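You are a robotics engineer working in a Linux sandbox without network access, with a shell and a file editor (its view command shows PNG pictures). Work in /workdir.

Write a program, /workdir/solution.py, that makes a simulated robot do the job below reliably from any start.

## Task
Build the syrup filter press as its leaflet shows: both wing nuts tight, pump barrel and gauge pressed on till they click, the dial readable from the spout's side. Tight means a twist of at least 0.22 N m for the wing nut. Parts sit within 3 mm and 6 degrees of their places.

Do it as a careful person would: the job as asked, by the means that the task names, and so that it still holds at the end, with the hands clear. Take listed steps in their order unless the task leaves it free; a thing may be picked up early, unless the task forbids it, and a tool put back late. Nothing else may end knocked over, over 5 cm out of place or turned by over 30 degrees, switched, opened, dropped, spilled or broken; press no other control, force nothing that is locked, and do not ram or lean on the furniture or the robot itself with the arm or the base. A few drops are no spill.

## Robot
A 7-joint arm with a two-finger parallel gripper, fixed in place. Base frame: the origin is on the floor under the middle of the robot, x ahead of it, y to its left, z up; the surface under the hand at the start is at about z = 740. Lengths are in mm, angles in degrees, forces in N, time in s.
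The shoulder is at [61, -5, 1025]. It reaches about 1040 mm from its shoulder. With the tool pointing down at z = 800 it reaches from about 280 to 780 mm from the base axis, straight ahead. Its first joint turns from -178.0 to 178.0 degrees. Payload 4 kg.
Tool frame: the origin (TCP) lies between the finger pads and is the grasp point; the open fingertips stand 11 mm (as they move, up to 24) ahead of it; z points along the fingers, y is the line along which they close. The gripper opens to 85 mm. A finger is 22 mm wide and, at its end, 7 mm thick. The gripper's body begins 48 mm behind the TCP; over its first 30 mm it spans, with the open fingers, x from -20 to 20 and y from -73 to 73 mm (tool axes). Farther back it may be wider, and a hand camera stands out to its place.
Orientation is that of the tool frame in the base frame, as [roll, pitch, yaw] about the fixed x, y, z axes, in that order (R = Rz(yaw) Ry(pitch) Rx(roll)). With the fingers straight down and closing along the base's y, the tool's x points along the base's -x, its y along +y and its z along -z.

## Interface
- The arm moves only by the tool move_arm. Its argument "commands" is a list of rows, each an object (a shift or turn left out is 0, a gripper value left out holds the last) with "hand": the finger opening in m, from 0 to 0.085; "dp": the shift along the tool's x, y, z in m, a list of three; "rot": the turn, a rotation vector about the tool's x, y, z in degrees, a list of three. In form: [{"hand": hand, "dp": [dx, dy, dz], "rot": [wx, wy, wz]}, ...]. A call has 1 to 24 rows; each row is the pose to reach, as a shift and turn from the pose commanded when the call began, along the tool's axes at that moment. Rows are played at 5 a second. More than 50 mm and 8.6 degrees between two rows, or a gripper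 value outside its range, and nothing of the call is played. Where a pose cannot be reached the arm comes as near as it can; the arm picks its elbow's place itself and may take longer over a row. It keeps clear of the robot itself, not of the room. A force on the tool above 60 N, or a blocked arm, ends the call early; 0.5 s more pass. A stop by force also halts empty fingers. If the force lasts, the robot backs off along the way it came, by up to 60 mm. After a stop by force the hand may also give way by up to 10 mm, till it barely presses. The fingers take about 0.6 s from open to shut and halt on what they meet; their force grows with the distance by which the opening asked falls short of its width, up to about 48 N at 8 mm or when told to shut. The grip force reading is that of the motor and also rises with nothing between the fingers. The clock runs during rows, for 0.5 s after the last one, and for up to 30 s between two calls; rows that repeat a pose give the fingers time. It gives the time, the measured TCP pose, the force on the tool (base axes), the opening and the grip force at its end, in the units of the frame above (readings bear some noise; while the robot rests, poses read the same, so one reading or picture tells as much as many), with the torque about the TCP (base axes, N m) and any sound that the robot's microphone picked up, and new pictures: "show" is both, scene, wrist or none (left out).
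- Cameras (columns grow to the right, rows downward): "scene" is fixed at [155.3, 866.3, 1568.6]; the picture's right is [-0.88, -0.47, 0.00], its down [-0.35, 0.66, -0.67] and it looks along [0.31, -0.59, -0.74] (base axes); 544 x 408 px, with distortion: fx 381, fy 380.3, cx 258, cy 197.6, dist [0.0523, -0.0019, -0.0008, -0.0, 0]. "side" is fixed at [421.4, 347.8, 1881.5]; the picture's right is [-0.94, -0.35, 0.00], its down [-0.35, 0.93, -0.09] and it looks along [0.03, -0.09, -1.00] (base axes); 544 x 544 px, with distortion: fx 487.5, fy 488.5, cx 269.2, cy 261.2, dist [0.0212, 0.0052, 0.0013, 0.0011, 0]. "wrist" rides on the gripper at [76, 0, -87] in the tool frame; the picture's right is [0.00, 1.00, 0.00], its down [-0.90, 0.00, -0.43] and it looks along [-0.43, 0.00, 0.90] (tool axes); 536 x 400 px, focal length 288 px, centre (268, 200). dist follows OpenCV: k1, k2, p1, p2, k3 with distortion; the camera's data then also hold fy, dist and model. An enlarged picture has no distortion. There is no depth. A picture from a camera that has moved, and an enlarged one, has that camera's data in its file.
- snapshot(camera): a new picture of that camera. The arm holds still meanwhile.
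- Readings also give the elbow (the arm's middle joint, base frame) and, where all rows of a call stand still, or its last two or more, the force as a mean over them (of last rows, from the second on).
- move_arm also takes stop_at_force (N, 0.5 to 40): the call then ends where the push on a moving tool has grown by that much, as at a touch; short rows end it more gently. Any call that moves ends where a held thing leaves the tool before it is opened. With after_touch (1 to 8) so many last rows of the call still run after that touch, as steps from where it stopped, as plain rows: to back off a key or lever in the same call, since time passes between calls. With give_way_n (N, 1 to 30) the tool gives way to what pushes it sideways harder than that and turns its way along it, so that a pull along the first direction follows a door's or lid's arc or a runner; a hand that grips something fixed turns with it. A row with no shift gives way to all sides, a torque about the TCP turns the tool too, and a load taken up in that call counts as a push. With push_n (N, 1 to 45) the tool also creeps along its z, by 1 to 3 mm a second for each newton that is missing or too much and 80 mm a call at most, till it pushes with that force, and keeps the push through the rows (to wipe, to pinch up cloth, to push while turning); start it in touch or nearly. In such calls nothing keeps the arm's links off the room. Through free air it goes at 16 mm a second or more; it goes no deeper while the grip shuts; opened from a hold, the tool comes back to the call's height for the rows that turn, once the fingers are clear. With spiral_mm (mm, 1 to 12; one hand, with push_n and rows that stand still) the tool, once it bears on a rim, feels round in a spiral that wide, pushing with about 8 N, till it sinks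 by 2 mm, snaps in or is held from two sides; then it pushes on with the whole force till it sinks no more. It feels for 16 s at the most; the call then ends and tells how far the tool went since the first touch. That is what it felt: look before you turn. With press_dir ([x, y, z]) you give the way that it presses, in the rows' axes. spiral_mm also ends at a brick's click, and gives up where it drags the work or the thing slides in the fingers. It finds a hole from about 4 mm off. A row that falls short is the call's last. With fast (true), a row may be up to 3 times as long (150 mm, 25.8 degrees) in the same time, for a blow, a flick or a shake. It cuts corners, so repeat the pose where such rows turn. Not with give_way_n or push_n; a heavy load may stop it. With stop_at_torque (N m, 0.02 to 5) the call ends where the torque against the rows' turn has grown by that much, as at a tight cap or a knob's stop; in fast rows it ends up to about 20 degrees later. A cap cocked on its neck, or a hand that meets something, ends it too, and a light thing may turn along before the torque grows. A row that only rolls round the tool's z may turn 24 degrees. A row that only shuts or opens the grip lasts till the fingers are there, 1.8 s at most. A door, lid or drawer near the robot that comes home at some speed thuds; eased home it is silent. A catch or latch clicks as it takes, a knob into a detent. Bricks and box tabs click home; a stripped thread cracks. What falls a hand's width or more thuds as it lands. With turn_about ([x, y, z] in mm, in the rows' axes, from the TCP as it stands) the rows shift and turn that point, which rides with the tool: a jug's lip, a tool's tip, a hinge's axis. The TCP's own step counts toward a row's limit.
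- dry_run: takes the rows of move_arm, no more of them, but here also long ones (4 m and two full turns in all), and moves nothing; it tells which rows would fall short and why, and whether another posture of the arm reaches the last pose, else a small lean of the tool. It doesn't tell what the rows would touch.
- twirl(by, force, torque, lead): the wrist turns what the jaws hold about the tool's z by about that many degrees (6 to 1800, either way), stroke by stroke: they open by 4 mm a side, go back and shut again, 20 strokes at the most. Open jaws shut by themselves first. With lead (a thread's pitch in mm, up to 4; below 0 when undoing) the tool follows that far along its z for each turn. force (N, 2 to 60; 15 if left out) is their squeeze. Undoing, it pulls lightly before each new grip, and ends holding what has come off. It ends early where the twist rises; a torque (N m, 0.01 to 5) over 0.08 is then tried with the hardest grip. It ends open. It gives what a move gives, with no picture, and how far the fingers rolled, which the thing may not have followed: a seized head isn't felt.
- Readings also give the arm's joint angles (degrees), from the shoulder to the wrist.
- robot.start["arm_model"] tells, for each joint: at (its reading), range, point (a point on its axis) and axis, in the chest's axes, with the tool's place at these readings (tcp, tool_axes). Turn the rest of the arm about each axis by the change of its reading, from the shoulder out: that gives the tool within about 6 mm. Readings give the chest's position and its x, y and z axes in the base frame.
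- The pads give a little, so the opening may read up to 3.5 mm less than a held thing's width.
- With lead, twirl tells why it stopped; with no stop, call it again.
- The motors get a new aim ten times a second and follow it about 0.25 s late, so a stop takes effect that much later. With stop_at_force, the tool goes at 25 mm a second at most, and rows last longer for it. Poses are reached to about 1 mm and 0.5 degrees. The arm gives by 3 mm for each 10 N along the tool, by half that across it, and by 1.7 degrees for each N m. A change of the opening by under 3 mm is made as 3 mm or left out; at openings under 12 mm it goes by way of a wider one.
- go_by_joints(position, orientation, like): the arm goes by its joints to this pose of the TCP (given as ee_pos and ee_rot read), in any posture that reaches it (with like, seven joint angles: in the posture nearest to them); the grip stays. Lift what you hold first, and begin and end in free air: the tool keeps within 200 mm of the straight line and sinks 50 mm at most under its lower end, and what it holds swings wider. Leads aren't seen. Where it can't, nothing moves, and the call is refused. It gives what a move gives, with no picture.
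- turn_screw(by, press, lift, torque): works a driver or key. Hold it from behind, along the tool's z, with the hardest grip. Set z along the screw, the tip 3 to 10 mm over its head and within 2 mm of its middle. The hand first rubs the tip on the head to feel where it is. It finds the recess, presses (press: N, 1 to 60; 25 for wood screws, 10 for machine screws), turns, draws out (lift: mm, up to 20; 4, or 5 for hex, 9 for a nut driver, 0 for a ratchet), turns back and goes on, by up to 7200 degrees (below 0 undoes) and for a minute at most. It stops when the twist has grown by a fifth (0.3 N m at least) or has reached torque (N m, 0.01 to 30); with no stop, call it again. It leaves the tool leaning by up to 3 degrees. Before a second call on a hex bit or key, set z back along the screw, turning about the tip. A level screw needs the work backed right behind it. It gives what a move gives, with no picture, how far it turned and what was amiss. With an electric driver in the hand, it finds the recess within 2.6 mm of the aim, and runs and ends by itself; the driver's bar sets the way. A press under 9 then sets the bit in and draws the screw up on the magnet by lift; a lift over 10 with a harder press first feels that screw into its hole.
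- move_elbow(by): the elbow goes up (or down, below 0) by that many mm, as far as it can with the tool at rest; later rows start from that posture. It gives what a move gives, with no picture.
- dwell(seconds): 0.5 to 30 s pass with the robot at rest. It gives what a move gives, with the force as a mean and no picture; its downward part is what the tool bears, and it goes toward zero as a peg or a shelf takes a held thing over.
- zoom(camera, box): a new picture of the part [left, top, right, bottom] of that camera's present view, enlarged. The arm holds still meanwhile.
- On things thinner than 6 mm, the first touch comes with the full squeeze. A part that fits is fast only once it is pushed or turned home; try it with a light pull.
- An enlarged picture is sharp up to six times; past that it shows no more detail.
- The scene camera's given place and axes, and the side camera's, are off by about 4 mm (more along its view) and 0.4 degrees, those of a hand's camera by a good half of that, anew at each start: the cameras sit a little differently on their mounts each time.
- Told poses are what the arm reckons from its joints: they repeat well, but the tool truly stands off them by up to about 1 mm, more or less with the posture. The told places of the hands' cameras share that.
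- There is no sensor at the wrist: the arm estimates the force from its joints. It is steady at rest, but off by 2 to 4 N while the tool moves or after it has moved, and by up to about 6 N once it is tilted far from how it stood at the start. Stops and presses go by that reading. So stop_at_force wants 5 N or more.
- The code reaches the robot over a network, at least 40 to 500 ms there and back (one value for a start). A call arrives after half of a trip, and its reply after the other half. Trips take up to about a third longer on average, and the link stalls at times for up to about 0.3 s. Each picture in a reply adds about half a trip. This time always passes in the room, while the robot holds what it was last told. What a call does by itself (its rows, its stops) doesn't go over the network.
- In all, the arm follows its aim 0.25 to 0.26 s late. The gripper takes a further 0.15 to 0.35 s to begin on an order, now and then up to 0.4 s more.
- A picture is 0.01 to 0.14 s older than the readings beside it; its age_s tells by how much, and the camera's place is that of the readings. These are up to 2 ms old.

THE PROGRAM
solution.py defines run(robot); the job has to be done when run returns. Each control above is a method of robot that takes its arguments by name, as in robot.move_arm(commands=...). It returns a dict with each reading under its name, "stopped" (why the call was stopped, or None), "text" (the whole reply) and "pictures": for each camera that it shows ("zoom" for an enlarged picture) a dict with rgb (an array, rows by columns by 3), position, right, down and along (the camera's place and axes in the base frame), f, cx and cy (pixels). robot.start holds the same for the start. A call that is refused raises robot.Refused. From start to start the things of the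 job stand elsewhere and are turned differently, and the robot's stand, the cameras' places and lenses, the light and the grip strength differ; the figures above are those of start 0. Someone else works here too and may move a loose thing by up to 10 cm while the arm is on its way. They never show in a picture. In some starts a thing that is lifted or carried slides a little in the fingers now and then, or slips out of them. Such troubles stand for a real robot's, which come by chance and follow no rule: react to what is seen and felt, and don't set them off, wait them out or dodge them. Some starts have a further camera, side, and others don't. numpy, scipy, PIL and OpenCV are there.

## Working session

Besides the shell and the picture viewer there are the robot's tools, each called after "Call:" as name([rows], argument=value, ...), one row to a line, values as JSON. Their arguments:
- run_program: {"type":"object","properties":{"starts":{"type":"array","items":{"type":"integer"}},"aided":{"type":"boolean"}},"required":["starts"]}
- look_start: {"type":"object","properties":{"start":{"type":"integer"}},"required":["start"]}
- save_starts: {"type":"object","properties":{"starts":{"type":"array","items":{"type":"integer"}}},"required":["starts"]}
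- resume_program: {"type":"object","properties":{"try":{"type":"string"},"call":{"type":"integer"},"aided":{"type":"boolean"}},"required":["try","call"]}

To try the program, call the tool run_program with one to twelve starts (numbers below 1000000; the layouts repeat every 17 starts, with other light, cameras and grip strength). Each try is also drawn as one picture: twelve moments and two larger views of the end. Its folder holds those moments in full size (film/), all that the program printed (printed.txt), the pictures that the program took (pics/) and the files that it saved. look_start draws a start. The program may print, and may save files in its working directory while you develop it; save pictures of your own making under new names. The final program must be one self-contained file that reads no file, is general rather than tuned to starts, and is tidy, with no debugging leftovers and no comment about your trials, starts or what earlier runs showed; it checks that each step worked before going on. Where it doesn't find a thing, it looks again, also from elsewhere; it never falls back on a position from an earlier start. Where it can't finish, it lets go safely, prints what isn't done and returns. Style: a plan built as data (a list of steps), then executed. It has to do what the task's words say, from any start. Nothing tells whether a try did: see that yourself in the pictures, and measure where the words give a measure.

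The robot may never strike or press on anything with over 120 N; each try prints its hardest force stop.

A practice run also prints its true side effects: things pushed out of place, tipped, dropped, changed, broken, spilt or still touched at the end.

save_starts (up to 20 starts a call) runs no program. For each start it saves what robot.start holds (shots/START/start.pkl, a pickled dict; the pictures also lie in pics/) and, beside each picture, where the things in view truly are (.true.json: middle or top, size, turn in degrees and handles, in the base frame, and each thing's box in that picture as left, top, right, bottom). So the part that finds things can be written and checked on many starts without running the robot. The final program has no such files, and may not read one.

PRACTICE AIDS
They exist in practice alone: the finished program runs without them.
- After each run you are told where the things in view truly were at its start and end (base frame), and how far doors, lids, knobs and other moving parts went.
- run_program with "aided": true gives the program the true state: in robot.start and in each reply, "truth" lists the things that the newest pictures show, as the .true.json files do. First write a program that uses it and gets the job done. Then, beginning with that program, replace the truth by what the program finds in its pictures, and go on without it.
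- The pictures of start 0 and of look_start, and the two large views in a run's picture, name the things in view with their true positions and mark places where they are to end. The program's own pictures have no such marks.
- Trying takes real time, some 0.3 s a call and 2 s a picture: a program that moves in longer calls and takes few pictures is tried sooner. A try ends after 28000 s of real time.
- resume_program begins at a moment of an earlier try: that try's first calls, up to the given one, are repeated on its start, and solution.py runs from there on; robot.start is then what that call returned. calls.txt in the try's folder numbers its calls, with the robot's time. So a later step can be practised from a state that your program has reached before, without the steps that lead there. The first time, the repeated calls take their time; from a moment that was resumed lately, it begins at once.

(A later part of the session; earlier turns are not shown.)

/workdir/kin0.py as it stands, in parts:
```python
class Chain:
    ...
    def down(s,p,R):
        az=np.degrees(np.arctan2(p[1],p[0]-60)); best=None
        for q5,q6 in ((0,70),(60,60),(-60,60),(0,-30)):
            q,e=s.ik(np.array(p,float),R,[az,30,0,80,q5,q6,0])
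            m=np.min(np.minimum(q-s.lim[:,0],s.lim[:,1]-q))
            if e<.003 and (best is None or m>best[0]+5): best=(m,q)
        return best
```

Call:
run_program(starts=[1,3,5,7,8,9,10,11,14,15], aided=true)

```text
start 1: the program ran to its end; ended at 73 s after 48 calls; force stops 0; side effects: none; picture: runs/007_start1/film.png
truly, at the start (base frame, mm): filter press stand middle [434.0, 187.0, 809.0], turned 158.0 degrees; filter pad middle [378.0, 597.0, 760.0], turned 0.0 degrees; open frame middle [378.0, 27.0, 764.0], turned 0.0 degrees; filter pad middle [378.0, 509.0, 760.0], turned 0.0 degrees; waffle plate middle [378.0, -149.0, 764.0], turned 0.0 degrees; filter pad middle [378.0, 421.0, 760.0], turned 0.0 degrees; open frame middle [432.0, -257.0, 761.0], turned -22.0 degrees; filter pad middle [378.0, 333.0, 760.0], turned 0.0 degrees; head plate middle [378.0, -61.0, 771.0], turned 0.0 degrees; pump plunger middle [566.0, -181.0, 792.0], turned -87.0 degrees; wing nut middle [526.0, 481.0, 755.0], turned -95.0 degrees; wing nut middle [510.0, 328.0, 755.0], turned 122.0 degrees; pump barrel middle [582.0, -92.0, 756.0], turned 13.0 degrees; pressure gauge middle [494.0, -21.0, 760.0], turned -170.0 degrees; press plate tray middle [420.0, -105.0, 750.0], turned -90.0 degrees; filter press leaflet middle [709.0, 202.0, 873.0], turned -87.0 degrees
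truly, at the end (base frame, mm): filter press stand middle [434.0, 187.0, 809.0], turned 158.0 degrees; filter pad middle [378.0, 597.0, 760.0], turned 0.0 degrees; open frame middle [378.0, 27.0, 764.0], turned 0.0 degrees; filter pad middle [378.0, 509.0, 760.0], turned 0.0 degrees; waffle plate middle [378.0, -149.0, 764.0], turned 0.0 degrees; filter pad middle [378.0, 421.0, 760.0], turned 0.0 degrees; open frame middle [432.0, -257.0, 761.0], turned -22.0 degrees; filter pad middle [378.0, 333.0, 760.0], turned 0.0 degrees; head plate middle [378.0, -61.0, 771.0], turned 0.0 degrees; pump plunger middle [566.0, -181.0, 792.0], turned -87.0 degrees; wing nut middle [526.0, 481.0, 755.0], turned -95.0 degrees; wing nut middle [510.0, 328.0, 755.0], turned 122.0 degrees; pump barrel middle [582.0, -92.0, 756.0], turned 13.0 degrees; pressure gauge middle [494.0, -21.0, 760.0], turned -170.0 degrees; filter pad tray middle [420.0, 465.0, 749.0], turned -90.0 degrees; green t-shirt middle [710.0, 662.0, 772.0], its own corners (two of the hem, then the upper outer ends) [[705.0, 741.0, 741.0], [713.0, 669.0, 741.0], [611.0, 613.0, 741.0], [787.0, 716.0, 741.0]], the middle of its top edge [687.0, 578.0, 745.0], 21% lying open
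2.1 44.0 28.6
17 83 8.9

start 3: the program ran to its end; ended at 70 s after 44 calls; force stops 0; side effects: none; picture: runs/007_start3/film.png
truly, at the start (base frame, mm): filter press stand middle [365.0, 502.0, 809.0], turned -123.0 degrees; filter pad middle [22.0, 725.0, 760.0], turned 45.0 degrees; open frame middle [425.0, 310.0, 764.0], turned 44.0 degrees; filter pad middle [84.0, 663.0, 760.0], turned 45.0 degrees; waffle plate middle [548.0, 183.0, 764.0], turned 44.0 degrees; filter pad middle [146.0, 600.0, 760.0], turned 45.0 degrees; open frame middle [586.0, 88.0, 763.0], turned -142.0 degrees; filter pad middle [208.0, 538.0, 760.0], turned 45.0 degrees; head plate middle [486.0, 247.0, 771.0], turned 44.0 degrees; pump plunger middle [672.0, 279.0, 799.0], turned 122.0 degrees; wing nut middle [253.0, 795.0, 749.0], turned 29.0 degrees; wing nut middle [285.0, 646.0, 757.0], turned -45.0 degrees; pump barrel middle [714.0, 337.0, 756.0], turned -51.0 degrees; pressure gauge middle [559.0, 374.0, 760.0], turned -73.0 degrees; filter pad tray middle [145.0, 661.0, 749.0], turned -45.0 degrees
truly, at the end (base frame, mm): filter press stand middle [365.0, 502.0, 809.0], turned -123.0 degrees; filter pad middle [22.0, 725.0, 760.0], turned 45.0 degrees; open frame middle [425.0, 310.0, 764.0], turned 44.0 degrees; filter pad middle [84.0, 663.0, 760.0], turned 45.0 degrees; waffle plate middle [548.0, 183.0, 764.0], turned 44.0 degrees; filter pad middle [146.0, 600.0, 760.0], turned 45.0 degrees; open frame middle [586.0, 88.0, 763.0], turned -142.0 degrees; filter pad middle [208.0, 538.0, 760.0], turned 45.0 degrees; head plate middle [486.0, 247.0, 771.0], turned 44.0 degrees; pump plunger middle [672.0, 279.0, 799.0], turned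 122.0 degrees; wing nut middle [253.0, 795.0, 749.0], turned 29.0 degrees; wing nut middle [285.0, 646.0, 757.0], turned -45.0 degrees; pump barrel middle [714.0, 337.0, 756.0], turned -51.0 degrees; pressure gauge middle [559.0, 374.0, 760.0], turned -73.0 degrees; filter pad tray middle [145.0, 661.0, 749.0], turned -45.0 degrees; green t-shirt middle [210.0, 1005.0, 772.0], its own corners (two of the hem, then the upper outer ends) [[151.0, 1058.0, 741.0], [208.0, 1013.0, 741.0], [175.0, 901.0, 741.0], [226.0, 1098.0, 741.0]], the middle of its top edge [253.0, 930.0, 745.0], 21% lying open
2.9 43.4 29.8
no look [365. 502. 809.]
17 83 6.8

start 5: the program ran to its end; ended at 53 s after 44 calls; force stops 0; side effects: none; picture: runs/007_start5/film.png
truly, at the start (base frame, mm): filter press stand middle [369.0, 394.0, 809.0], turned -136.0 degrees; filter pad middle [33.0, 664.0, 760.0], turned 40.0 degrees; open frame middle [418.0, 265.0, 764.0], turned 41.0 degrees; filter pad middle [90.0, 597.0, 760.0], turned 40.0 degrees; waffle plate middle [533.0, 132.0, 764.0], turned 41.0 degrees; filter pad middle [147.0, 529.0, 760.0], turned 40.0 degrees; open frame middle [576.0, -2.0, 758.0], turned -125.0 degrees; filter pad middle [204.0, 462.0, 760.0], turned 40.0 degrees; head plate middle [476.0, 199.0, 771.0], turned 41.0 degrees; pump plunger middle [682.0, 303.0, 792.0], turned -53.0 degrees; wing nut middle [227.0, 670.0, 755.0], turned 31.0 degrees; wing nut middle [289.0, 563.0, 757.0], turned -50.0 degrees; pump barrel middle [591.0, 275.0, 762.0], turned -141.0 degrees; pressure gauge middle [631.0, 122.0, 760.0], turned -179.0 degrees; filter pad tray middle [151.0, 590.0, 749.0], turned -50.0 degrees; filter press leaflet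 middle [524.0, 621.0, 873.0], turned -53.0 degrees
truly, at the end (base frame, mm): filter press stand middle [369.0, 394.0, 809.0], turned -136.0 degrees; filter pad middle [33.0, 664.0, 760.0], turned 40.0 degrees; open frame middle [418.0, 265.0, 764.0], turned 41.0 degrees; filter pad middle [90.0, 597.0, 760.0], turned 40.0 degrees; waffle plate middle [533.0, 132.0, 764.0], turned 41.0 degrees; filter pad middle [147.0, 529.0, 760.0], turned 40.0 degrees; open frame middle [576.0, -2.0, 758.0], turned -125.0 degrees; filter pad middle [204.0, 462.0, 760.0], turned 40.0 degrees; head plate middle [476.0, 199.0, 771.0], turned 41.0 degrees; pump plunger middle [682.0, 303.0, 792.0], turned -53.0 degrees; wing nut middle [227.0, 670.0, 755.0], turned 31.0 degrees; wing nut middle [289.0, 563.0, 757.0], turned -50.0 degrees; pump barrel middle [591.0, 275.0, 762.0], turned -141.0 degrees; pressure gauge middle [631.0, 122.0, 760.0], turned -179.0 degrees; filter pad tray middle [151.0, 590.0, 749.0], turned -50.0 degrees; green t-shirt middle [210.0, 934.0, 772.0], its own corners (two of the hem, then the upper outer ends) [[151.0, 987.0, 741.0], [208.0, 942.0, 741.0], [175.0, 830.0, 741.0], [226.0, 1027.0, 741.0]], the middle of its top edge [253.0, 859.0, 745.0], 21% lying open
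1.7 42.7 29.4
no look [369. 394. 809.]
17 73 1.9

start 7: the program ran to its end; ended at 59 s after 46 calls; force stops 0; side effects: none; picture: runs/007_start7/film.png
truly, at the start (base frame, mm): filter press stand middle [279.0, 462.0, 809.0], turned -35.0 degrees; filter pad middle [-49.0, 725.0, 760.0], turned 45.0 degrees; open frame middle [339.0, 276.0, 764.0], turned 51.0 degrees; filter pad middle [13.0, 663.0, 760.0], turned 45.0 degrees; waffle plate middle [475.0, 164.0, 764.0], turned 51.0 degrees; filter pad middle [76.0, 600.0, 760.0], turned 45.0 degrees; open frame middle [606.0, 145.0, 760.0], turned -141.0 degrees; filter pad middle [138.0, 538.0, 760.0], turned 45.0 degrees; head plate middle [407.0, 220.0, 771.0], turned 51.0 degrees; pump plunger middle [545.0, 291.0, 798.0], turned -141.0 degrees; wing nut middle [171.0, 761.0, 750.0], turned -140.0 degrees; wing nut middle [148.0, 678.0, 755.0], turned 118.0 degrees; pump barrel middle [568.0, 405.0, 756.0], turned -171.0 degrees; pressure gauge middle [434.0, 366.0, 760.0], turned -39.0 degrees; filter pad tray middle [74.0, 661.0, 749.0], turned -45.0 degrees
truly, at the end (base frame, mm): filter press stand middle [279.0, 462.0, 809.0], turned -35.0 degrees; filter pad middle [-49.0, 725.0, 760.0], turned 45.0 degrees; open frame middle [339.0, 276.0, 764.0], turned 51.0 degrees; filter pad middle [13.0, 663.0, 760.0], turned 45.0 degrees; waffle plate middle [475.0, 164.0, 764.0], turned 51.0 degrees; filter pad middle [76.0, 600.0, 760.0], turned 45.0 degrees; open frame middle [606.0, 145.0, 760.0], turned -141.0 degrees; filter pad middle [138.0, 538.0, 760.0], turned 45.0 degrees; head plate middle [407.0, 220.0, 771.0], turned 51.0 degrees; pump plunger middle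 [545.0, 291.0, 798.0], turned -141.0 degrees; wing nut middle [171.0, 761.0, 750.0], turned -140.0 degrees; wing nut middle [148.0, 678.0, 755.0], turned 118.0 degrees; pump barrel middle [568.0, 405.0, 756.0], turned -171.0 degrees; pressure gauge middle [434.0, 366.0, 760.0], turned -39.0 degrees; filter pad tray middle [74.0, 661.0, 749.0], turned -45.0 degrees; green t-shirt middle [140.0, 1005.0, 772.0], its own corners (two of the hem, then the upper outer ends) [[80.0, 1058.0, 741.0], [137.0, 1013.0, 741.0], [105.0, 901.0, 741.0], [155.0, 1098.0, 741.0]], the middle of its top edge [183.0, 930.0, 745.0], 21% lying open
1.6 42.9 30.6
17 78 -2.4

start 8: the program ran to its end; ended at 80 s after 48 calls; force stops 0; side effects: none; picture: runs/007_start8/film.png
truly, at the start (base frame, mm): filter press stand middle [261.0, 471.0, 809.0], turned -130.0 degrees; filter pad middle [-49.0, 725.0, 760.0], turned 45.0 degrees; open frame middle [346.0, 315.0, 764.0], turned 45.0 degrees; filter pad middle [13.0, 663.0, 760.0], turned 45.0 degrees; waffle plate middle [470.0, 191.0, 764.0], turned 45.0 degrees; filter pad middle [76.0, 600.0, 760.0], turned 45.0 degrees; open frame middle [572.0, 154.0, 764.0], turned -132.0 degrees; filter pad middle [138.0, 538.0, 760.0], turned 45.0 degrees; head plate middle [373.0, 208.0, 771.0], turned -127.0 degrees; pump plunger middle [461.0, 301.0, 798.0], turned -64.0 degrees; wing nut middle [161.0, 733.0, 755.0], turned 29.0 degrees; wing nut middle [214.0, 646.0, 757.0], turned -45.0 degrees; pump barrel middle [610.0, 363.0, 756.0], turned 38.0 degrees; pressure gauge middle [450.0, 395.0, 760.0], turned -45.0 degrees; filter pad tray middle [74.0, 661.0, 749.0], turned -45.0 degrees; filter press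 leaflet middle [487.0, 640.0, 873.0], turned -52.0 degrees
truly, at the end (base frame, mm): filter press stand middle [261.0, 471.0, 809.0], turned -130.0 degrees; filter pad middle [-49.0, 725.0, 760.0], turned 45.0 degrees; open frame middle [346.0, 315.0, 764.0], turned 45.0 degrees; filter pad middle [13.0, 663.0, 760.0], turned 45.0 degrees; waffle plate middle [470.0, 191.0, 764.0], turned 45.0 degrees; filter pad middle [76.0, 600.0, 760.0], turned 45.0 degrees; open frame middle [572.0, 154.0, 764.0], turned -132.0 degrees; filter pad middle [138.0, 538.0, 760.0], turned 45.0 degrees; head plate middle [373.0, 208.0, 771.0], turned -127.0 degrees; pump plunger middle [461.0, 301.0, 798.0], turned -64.0 degrees; wing nut middle [161.0, 733.0, 755.0], turned 29.0 degrees; wing nut middle [214.0, 646.0, 757.0], turned -45.0 degrees; pump barrel middle [610.0, 363.0, 756.0], turned 38.0 degrees; pressure gauge middle [450.0, 395.0, 760.0], turned -45.0 degrees; filter pad tray middle [74.0, 661.0, 749.0], turned -45.0 degrees; green t-shirt middle [139.0, 1005.0, 772.0], its own corners (two of the hem, then the upper outer ends) [[80.0, 1058.0, 741.0], [137.0, 1013.0, 741.0], [105.0, 901.0, 741.0], [155.0, 1098.0, 741.0]], the middle of its top edge [183.0, 930.0, 745.0], 21% lying open
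2.5 43.9 29.9
17 89 4.2

start 9: the program ran to its end; ended at 61 s after 46 calls; force stops 0; side effects: none; picture: runs/007_start9/film.png
truly, at the start (base frame, mm): filter press stand middle [395.0, 430.0, 809.0], turned 18.0 degrees; filter pad middle [22.0, 654.0, 760.0], turned 45.0 degrees; open frame middle [419.0, 240.0, 764.0], turned 47.0 degrees; filter pad middle [84.0, 592.0, 760.0], turned 45.0 degrees; waffle plate middle [547.0, 119.0, 764.0], turned 47.0 degrees; filter pad middle [146.0, 530.0, 760.0], turned 45.0 degrees; open frame middle [589.0, -16.0, 758.0], turned 63.0 degrees; filter pad middle [209.0, 467.0, 760.0], turned 45.0 degrees; head plate middle [483.0, 180.0, 771.0], turned 47.0 degrees; pump plunger middle [619.0, 219.0, 798.0], turned -162.0 degrees; wing nut middle [161.0, 694.0, 755.0], turned 160.0 degrees; wing nut middle [312.0, 553.0, 755.0], turned 16.0 degrees; pump barrel middle [655.0, 340.0, 756.0], turned 89.0 degrees; pressure gauge middle [697.0, 155.0, 760.0], turned 175.0 degrees; filter pad tray middle [145.0, 590.0, 749.0], turned -45.0 degrees; filter press leaflet middle [546.0, 599.0, 873.0], turned -47.0 degrees
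truly, at the end (base frame, mm): filter press stand middle [395.0, 430.0, 809.0], turned 18.0 degrees; filter pad middle [22.0, 654.0, 760.0], turned 45.0 degrees; open frame middle [419.0, 240.0, 764.0], turned 47.0 degrees; filter pad middle [84.0, 592.0, 760.0], turned 45.0 degrees; waffle plate middle [547.0, 119.0, 764.0], turned 47.0 degrees; filter pad middle [146.0, 530.0, 760.0], turned 45.0 degrees; open frame middle [589.0, -16.0, 758.0], turned 63.0 degrees; filter pad middle [209.0, 467.0, 760.0], turned 45.0 degrees; head plate middle [483.0, 180.0, 771.0], turned 47.0 degrees; pump plunger middle [619.0, 219.0, 798.0], turned -162.0 degrees; wing nut middle [161.0, 694.0, 755.0], turned 160.0 degrees; wing nut middle [312.0, 553.0, 755.0], turned 16.0 degrees; pump barrel middle [655.0, 340.0, 756.0], turned 89.0 degrees; pressure gauge middle [697.0, 155.0, 760.0], turned 175.0 degrees; filter pad tray middle [145.0, 590.0, 749.0], turned -45.0 degrees; green t-shirt middle [210.0, 934.0, 772.0], its own corners (two of the hem, then the upper outer ends) [[151.0, 987.0, 741.0], [208.0, 942.0, 741.0], [175.0, 830.0, 741.0], [226.0, 1027.0, 741.0]], the middle of its top edge [253.0, 859.0, 745.0], 21% lying open
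1.9 43.0 30.8
17 80 -33.0

start 10: the program ran to its end; ended at 62 s after 46 calls; force stops 0; side effects: none; picture: runs/007_start10/film.png
truly, at the start (base frame, mm): filter press stand middle [509.0, 186.0, 809.0], turned -89.0 degrees; filter pad middle [428.0, 597.0, 760.0], turned 0.0 degrees; open frame middle [424.0, 25.0, 764.0], turned 0.0 degrees; filter pad middle [428.0, 509.0, 760.0], turned 0.0 degrees; waffle plate middle [423.0, -151.0, 764.0], turned 0.0 degrees; filter pad middle [428.0, 421.0, 760.0], turned 0.0 degrees; open frame middle [350.0, -250.0, 761.0], turned 155.0 degrees; filter pad middle [428.0, 333.0, 760.0], turned 0.0 degrees; head plate middle [423.0, -63.0, 771.0], turned 0.0 degrees; pump plunger middle [575.0, -144.0, 798.0], turned 13.0 degrees; wing nut middle [645.0, 466.0, 749.0], turned 142.0 degrees; wing nut middle [558.0, 355.0, 757.0], turned -90.0 degrees; pump barrel middle [644.0, -121.0, 756.0], turned -143.0 degrees; pressure gauge middle [554.0, 8.0, 760.0], turned -90.0 degrees; filter press leaflet middle [720.0, 202.0, 873.0], turned -90.0 degrees; press plate tray middle [465.0, -107.0, 750.0], turned -90.0 degrees
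truly, at the end (base frame, mm): filter press stand middle [509.0, 186.0, 809.0], turned -89.0 degrees; filter pad middle [428.0, 597.0, 760.0], turned 0.0 degrees; open frame middle [424.0, 25.0, 764.0], turned 0.0 degrees; filter pad middle [428.0, 509.0, 760.0], turned 0.0 degrees; waffle plate middle [423.0, -151.0, 764.0], turned 0.0 degrees; filter pad middle [428.0, 421.0, 760.0], turned 0.0 degrees; open frame middle [350.0, -250.0, 761.0], turned 155.0 degrees; filter pad middle [428.0, 333.0, 760.0], turned 0.0 degrees; head plate middle [423.0, -63.0, 771.0], turned 0.0 degrees; pump plunger middle [575.0, -144.0, 798.0], turned 13.0 degrees; wing nut middle [645.0, 466.0, 749.0], turned 142.0 degrees; wing nut middle [558.0, 355.0, 757.0], turned -90.0 degrees; pump barrel middle [644.0, -121.0, 756.0], turned -143.0 degrees; pressure gauge middle [554.0, 8.0, 760.0], turned -90.0 degrees; press plate tray middle [465.0, -107.0, 750.0], turned -90.0 degrees
1.6 -41.0 -32.6
17 74 2.5

start 11: the program ran to its end; ended at 60 s after 46 calls; force stops 0; side effects: none; picture: runs/007_start11/film.png
truly, at the start (base frame, mm): filter press stand middle [406.0, 236.0, 809.0], turned -90.0 degrees; filter pad middle [378.0, 647.0, 760.0], turned 0.0 degrees; open frame middle [322.0, 50.0, 764.0], turned 10.0 degrees; filter pad middle [378.0, 559.0, 760.0], turned 0.0 degrees; waffle plate middle [337.0, -156.0, 764.0], turned 142.0 degrees; filter pad middle [378.0, 471.0, 760.0], turned 0.0 degrees; open frame middle [529.0, -219.0, 756.0], turned -74.0 degrees; filter pad middle [378.0, 383.0, 760.0], turned 0.0 degrees; head plate middle [337.0, -36.0, 771.0], turned 10.0 degrees; pump plunger middle [596.0, -40.0, 792.0],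 turned 20.0 degrees; wing nut middle [523.0, 514.0, 755.0], turned 104.0 degrees; wing nut middle [503.0, 438.0, 755.0], turned -86.0 degrees; pump barrel middle [456.0, 4.0, 762.0], turned 54.0 degrees; pressure gauge middle [462.0, 70.0, 760.0], turned 35.0 degrees; filter press leaflet middle [679.0, 263.0, 873.0], turned -87.0 degrees; filter pad tray middle [420.0, 515.0, 749.0], turned -90.0 degrees
truly, at the end (base frame, mm): filter press stand middle [406.0, 236.0, 809.0], turned -90.0 degrees; filter pad middle [378.0, 647.0, 760.0], turned 0.0 degrees; open frame middle [322.0, 50.0, 764.0], turned 10.0 degrees; filter pad middle [378.0, 559.0, 760.0], turned 0.0 degrees; waffle plate middle [337.0, -156.0, 764.0], turned 142.0 degrees; filter pad middle [378.0, 471.0, 760.0], turned 0.0 degrees; open frame middle [529.0, -219.0, 756.0], turned -74.0 degrees; filter pad middle [378.0, 383.0, 760.0], turned 0.0 degrees; head plate middle [337.0, -36.0, 771.0], turned 10.0 degrees; pump plunger middle [596.0, -40.0, 792.0], turned 20.0 degrees; wing nut middle [523.0, 514.0, 755.0], turned 104.0 degrees; wing nut middle [503.0, 438.0, 755.0], turned -86.0 degrees; pump barrel middle [456.0, 4.0, 762.0], turned 54.0 degrees; pressure gauge middle [462.0, 70.0, 760.0], turned 35.0 degrees; press plate tray middle [386.0, -73.0, 750.0], turned -80.0 degrees
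1.5 -41.1 -31.9
16 71 3.2

start 14: the program ran to its end; ended at 73 s after 47 calls; force stops 0; side effects: none; picture: runs/007_start14/film.png
truly, at the start (base frame, mm): filter press stand middle [510.0, 178.0, 809.0], turned 79.0 degrees; filter pad middle [478.0, 597.0, 760.0], turned 0.0 degrees; open frame middle [478.0, 27.0, 764.0], turned 0.0 degrees; filter pad middle [478.0, 509.0, 760.0], turned 0.0 degrees; waffle plate middle [479.0, -180.0, 764.0], turned -178.0 degrees; filter pad middle [478.0, 421.0, 760.0], turned 0.0 degrees; open frame middle [608.0, -245.0, 761.0], turned 93.0 degrees; filter pad middle [478.0, 333.0, 760.0], turned 0.0 degrees; head plate middle [478.0, -61.0, 771.0], turned 0.0 degrees; pump plunger middle [688.0, -60.0, 792.0], turned -41.0 degrees; wing nut middle [619.0, 489.0, 755.0], turned 139.0 degrees; wing nut middle [608.0, 355.0, 757.0], turned -90.0 degrees; pump barrel middle [618.0, -113.0, 762.0], turned -1.0 degrees; pressure gauge middle [594.0, -15.0, 760.0], turned 36.0 degrees; press plate tray middle [520.0, -105.0, 750.0], turned -90.0 degrees; filter press leaflet middle [788.0, 214.0, 873.0], turned -89.0 degrees
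truly, at the end (base frame, mm): filter press stand middle [510.0, 178.0, 809.0], turned 79.0 degrees; filter pad middle [478.0, 597.0, 760.0], turned 0.0 degrees; open frame middle [478.0, 27.0, 764.0], turned 0.0 degrees; filter pad middle [478.0, 509.0, 760.0], turned 0.0 degrees; waffle plate middle [479.0, -180.0, 764.0], turned -178.0 degrees; filter pad middle [478.0, 421.0, 760.0], turned 0.0 degrees; open frame middle [608.0, -245.0, 761.0], turned 93.0 degrees; filter pad middle [478.0, 333.0, 760.0], turned 0.0 degrees; head plate middle [478.0, -61.0, 771.0], turned 0.0 degrees; pump plunger middle [688.0, -60.0, 792.0], turned -41.0 degrees; wing nut middle [619.0, 489.0, 755.0], turned 139.0 degrees; wing nut middle [608.0, 355.0, 757.0], turned -90.0 degrees; pump barrel middle [618.0, -113.0, 762.0], turned -1.0 degrees; pressure gauge middle [594.0, -15.0, 760.0], turned 36.0 degrees; press plate tray middle [520.0, -105.0, 750.0], turned -90.0 degrees
2.1 -40.9 -30.6
17 82 13.8

start 15: the program ran to its end; ended at 72 s after 46 calls; force stops 0; side effects: none; picture: runs/007_start15/film.png
truly, at the start (base frame, mm): filter press stand middle [384.0, 422.0, 809.0], turned -40.0 degrees; filter pad middle [22.0, 654.0, 760.0], turned 45.0 degrees; open frame middle [425.0, 251.0, 764.0], turned 45.0 degrees; filter pad middle [84.0, 592.0, 760.0], turned 45.0 degrees; waffle plate middle [549.0, 127.0, 764.0], turned 45.0 degrees; filter pad middle [146.0, 530.0, 760.0], turned 45.0 degrees; open frame middle [586.0, 0.0, 760.0], turned -157.0 degrees; filter pad middle [209.0, 467.0, 760.0], turned 45.0 degrees; head plate middle [487.0, 189.0, 771.0], turned 45.0 degrees; pump plunger middle [635.0, 258.0, 798.0],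 turned -34.0 degrees; wing nut middle [266.0, 719.0, 749.0], turned 145.0 degrees; wing nut middle [285.0, 575.0, 757.0], turned -45.0 degrees; pump barrel middle [561.0, 278.0, 762.0], turned 4.0 degrees; pressure gauge middle [514.0, 359.0, 760.0], turned 131.0 degrees; filter press leaflet middle [568.0, 577.0, 873.0], turned -49.0 degrees; press plate tray middle [548.0, 187.0, 750.0], turned -45.0 degrees
truly, at the end (base frame, mm): filter press stand middle [384.0, 422.0, 809.0], turned -40.0 degrees; filter pad middle [22.0, 654.0, 760.0], turned 45.0 degrees; open frame middle [425.0, 251.0, 764.0], turned 45.0 degrees; filter pad middle [84.0, 592.0, 760.0], turned 45.0 degrees; waffle plate middle [549.0, 127.0, 764.0], turned 45.0 degrees; filter pad middle [146.0, 530.0, 760.0], turned 45.0 degrees; open frame middle [586.0, 0.0, 760.0], turned -157.0 degrees; filter pad middle [209.0, 467.0, 760.0], turned 45.0 degrees; head plate middle [487.0, 189.0, 771.0], turned 45.0 degrees; pump plunger middle [635.0, 258.0, 798.0], turned -34.0 degrees; wing nut middle [266.0, 719.0, 749.0], turned 145.0 degrees; wing nut middle [285.0, 575.0, 757.0], turned -45.0 degrees; pump barrel middle [561.0, 278.0, 762.0], turned 4.0 degrees; pressure gauge middle [514.0, 359.0, 760.0], turned 131.0 degrees; filter pad tray middle [145.0, 590.0, 749.0], turned -45.0 degrees; green t-shirt middle [210.0, 934.0, 772.0], its own corners (two of the hem, then the upper outer ends) [[151.0, 987.0, 741.0], [208.0, 942.0, 741.0], [175.0, 830.0, 741.0], [226.0, 1027.0, 741.0]], the middle of its top edge [253.0, 859.0, 745.0], 21% lying open
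2.4 44.6 30.7
17 76 -33.0
```

```bash
cd /workdir; ls runs
```

```text
002_start0
003_start0
004_start0
005_start0
006_start0
006_start13
006_start3
006_start6
007_start1
007_start10
007_start11
007_start14
007_start15
007_start3
007_start5
007_start7
007_start8
007_start9
```

```bash
cd /workdir
cat > dev.py <<'E'
import glob,pickle,sys,time
import numpy as np, cv2
np.set_printoptions(precision=2,suppress=True,linewidth=170)
def load(*names):
    g=sys.modules['__main__'].__dict__
    for n in names: exec(compile(open(f'/workdir/src/{n}.py').read(),n,'exec'),g)
def datasets():
    out={}
    for f in sorted(glob.glob('/workdir/runs/00[67]_*/data.pkl')):
        out[int(f.split('start')[1].split('/')[0])]=f
    return dict(sorted(out.items()))
def data(f):
    d=pickle.load(open(f,'rb'))
    for p in d['pics']: p['rgb']=cv2.imdecode(p['png'],1)
    return d
def sheet(ims,out='/workdir/v/m.png',cols=4,size=None):
    if size: ims=[cv2.resize(i,size,interpolation=cv2.INTER_AREA) for i in ims]
    h=max(i.shape[0] for i in ims); w=max(i.shape[1] for i in ims)
    ims=[cv2.copyMakeBorder(i if i.ndim==3 else cv2.merge([i]*3),0,h-i.shape[0],0,w-i.shape[1],0) for i in ims]
    while len(ims)%cols: ims.append(ims[0]*0)
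    cv2.imwrite(out,np.vstack([np.hstack(ims[i:i+cols]) for i in range(0,len(ims),cols)])[...,::-1])
def rect(p,O,X,Y,w,h,s):
    u,v=np.meshgrid((np.arange(int(w*s))/s-w/2),(h/2-np.arange(int(h*s))/s))
    P=np.array(O)+u[...,None]*np.array(X)+v[...,None]*np.array(Y)
    q=(P-p['position'])@np.array([p['right'],p['down'],p['along']]).T
    im=cv2.remap(p['rgb'],(p['cx']-.5+p['f']*q[...,0]/q[...,2]).astype('f4'),(p['cy']-.5+p['f']*q[...,1]/q[...,2]).astype('f4'),cv2.INTER_CUBIC)
    for x in np.arange(-(w//10)*5,w/2,5):
        for y in np.arange(-(h//10)*5,h/2,5):
            cv2.circle(im,(int((x+w/2)*s),int((h/2-y)*s)),2 if x%10==0 and y%10==0 else 1,(0,0,255) if x and y else (255,0,0),-1)
    return im
E
python3 - <<'E'
from dev import *
D=datasets(); ims=[]
def dirs(y): y=np.radians(y); return np.array([np.cos(y),np.sin(y),0]),np.array([-np.sin(y),np.cos(y),0])
for st,c in ((6,[558,230,755]),(11,[523,514,755]),(9,[312,553,755])):
    d=data(D[st])
    for p in d['pics']:
        if p['tag'][1]==[float(x) for x in c]:
            t=[t for t in d['truth'] if t['centre']==p['tag'][1]][0]; X,Y=dirs(t['yaw'])
            ims.append(rect(p,np.array(c)+[0,0,2.4],X,Y,50,50,10))
old=pickle.load(open('runs/003_start0/pics.pkl','rb'))
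p=old[13][0]; ims.append(rect(p,[616,-47,792],[0,-1,0],[0,0,1],50,125,6))
p=old[10][0]; ims.append(rect(p,[504,63,760],[0,-1,0],[0,0,1],50,60,10))
p=old[11][0]; X,Y=dirs(-88); ims.append(rect(p,[517,-88,762.5],X,Y,50,100,7))
sheet(ims,cols=3)
E
```

```text
(no output)
```

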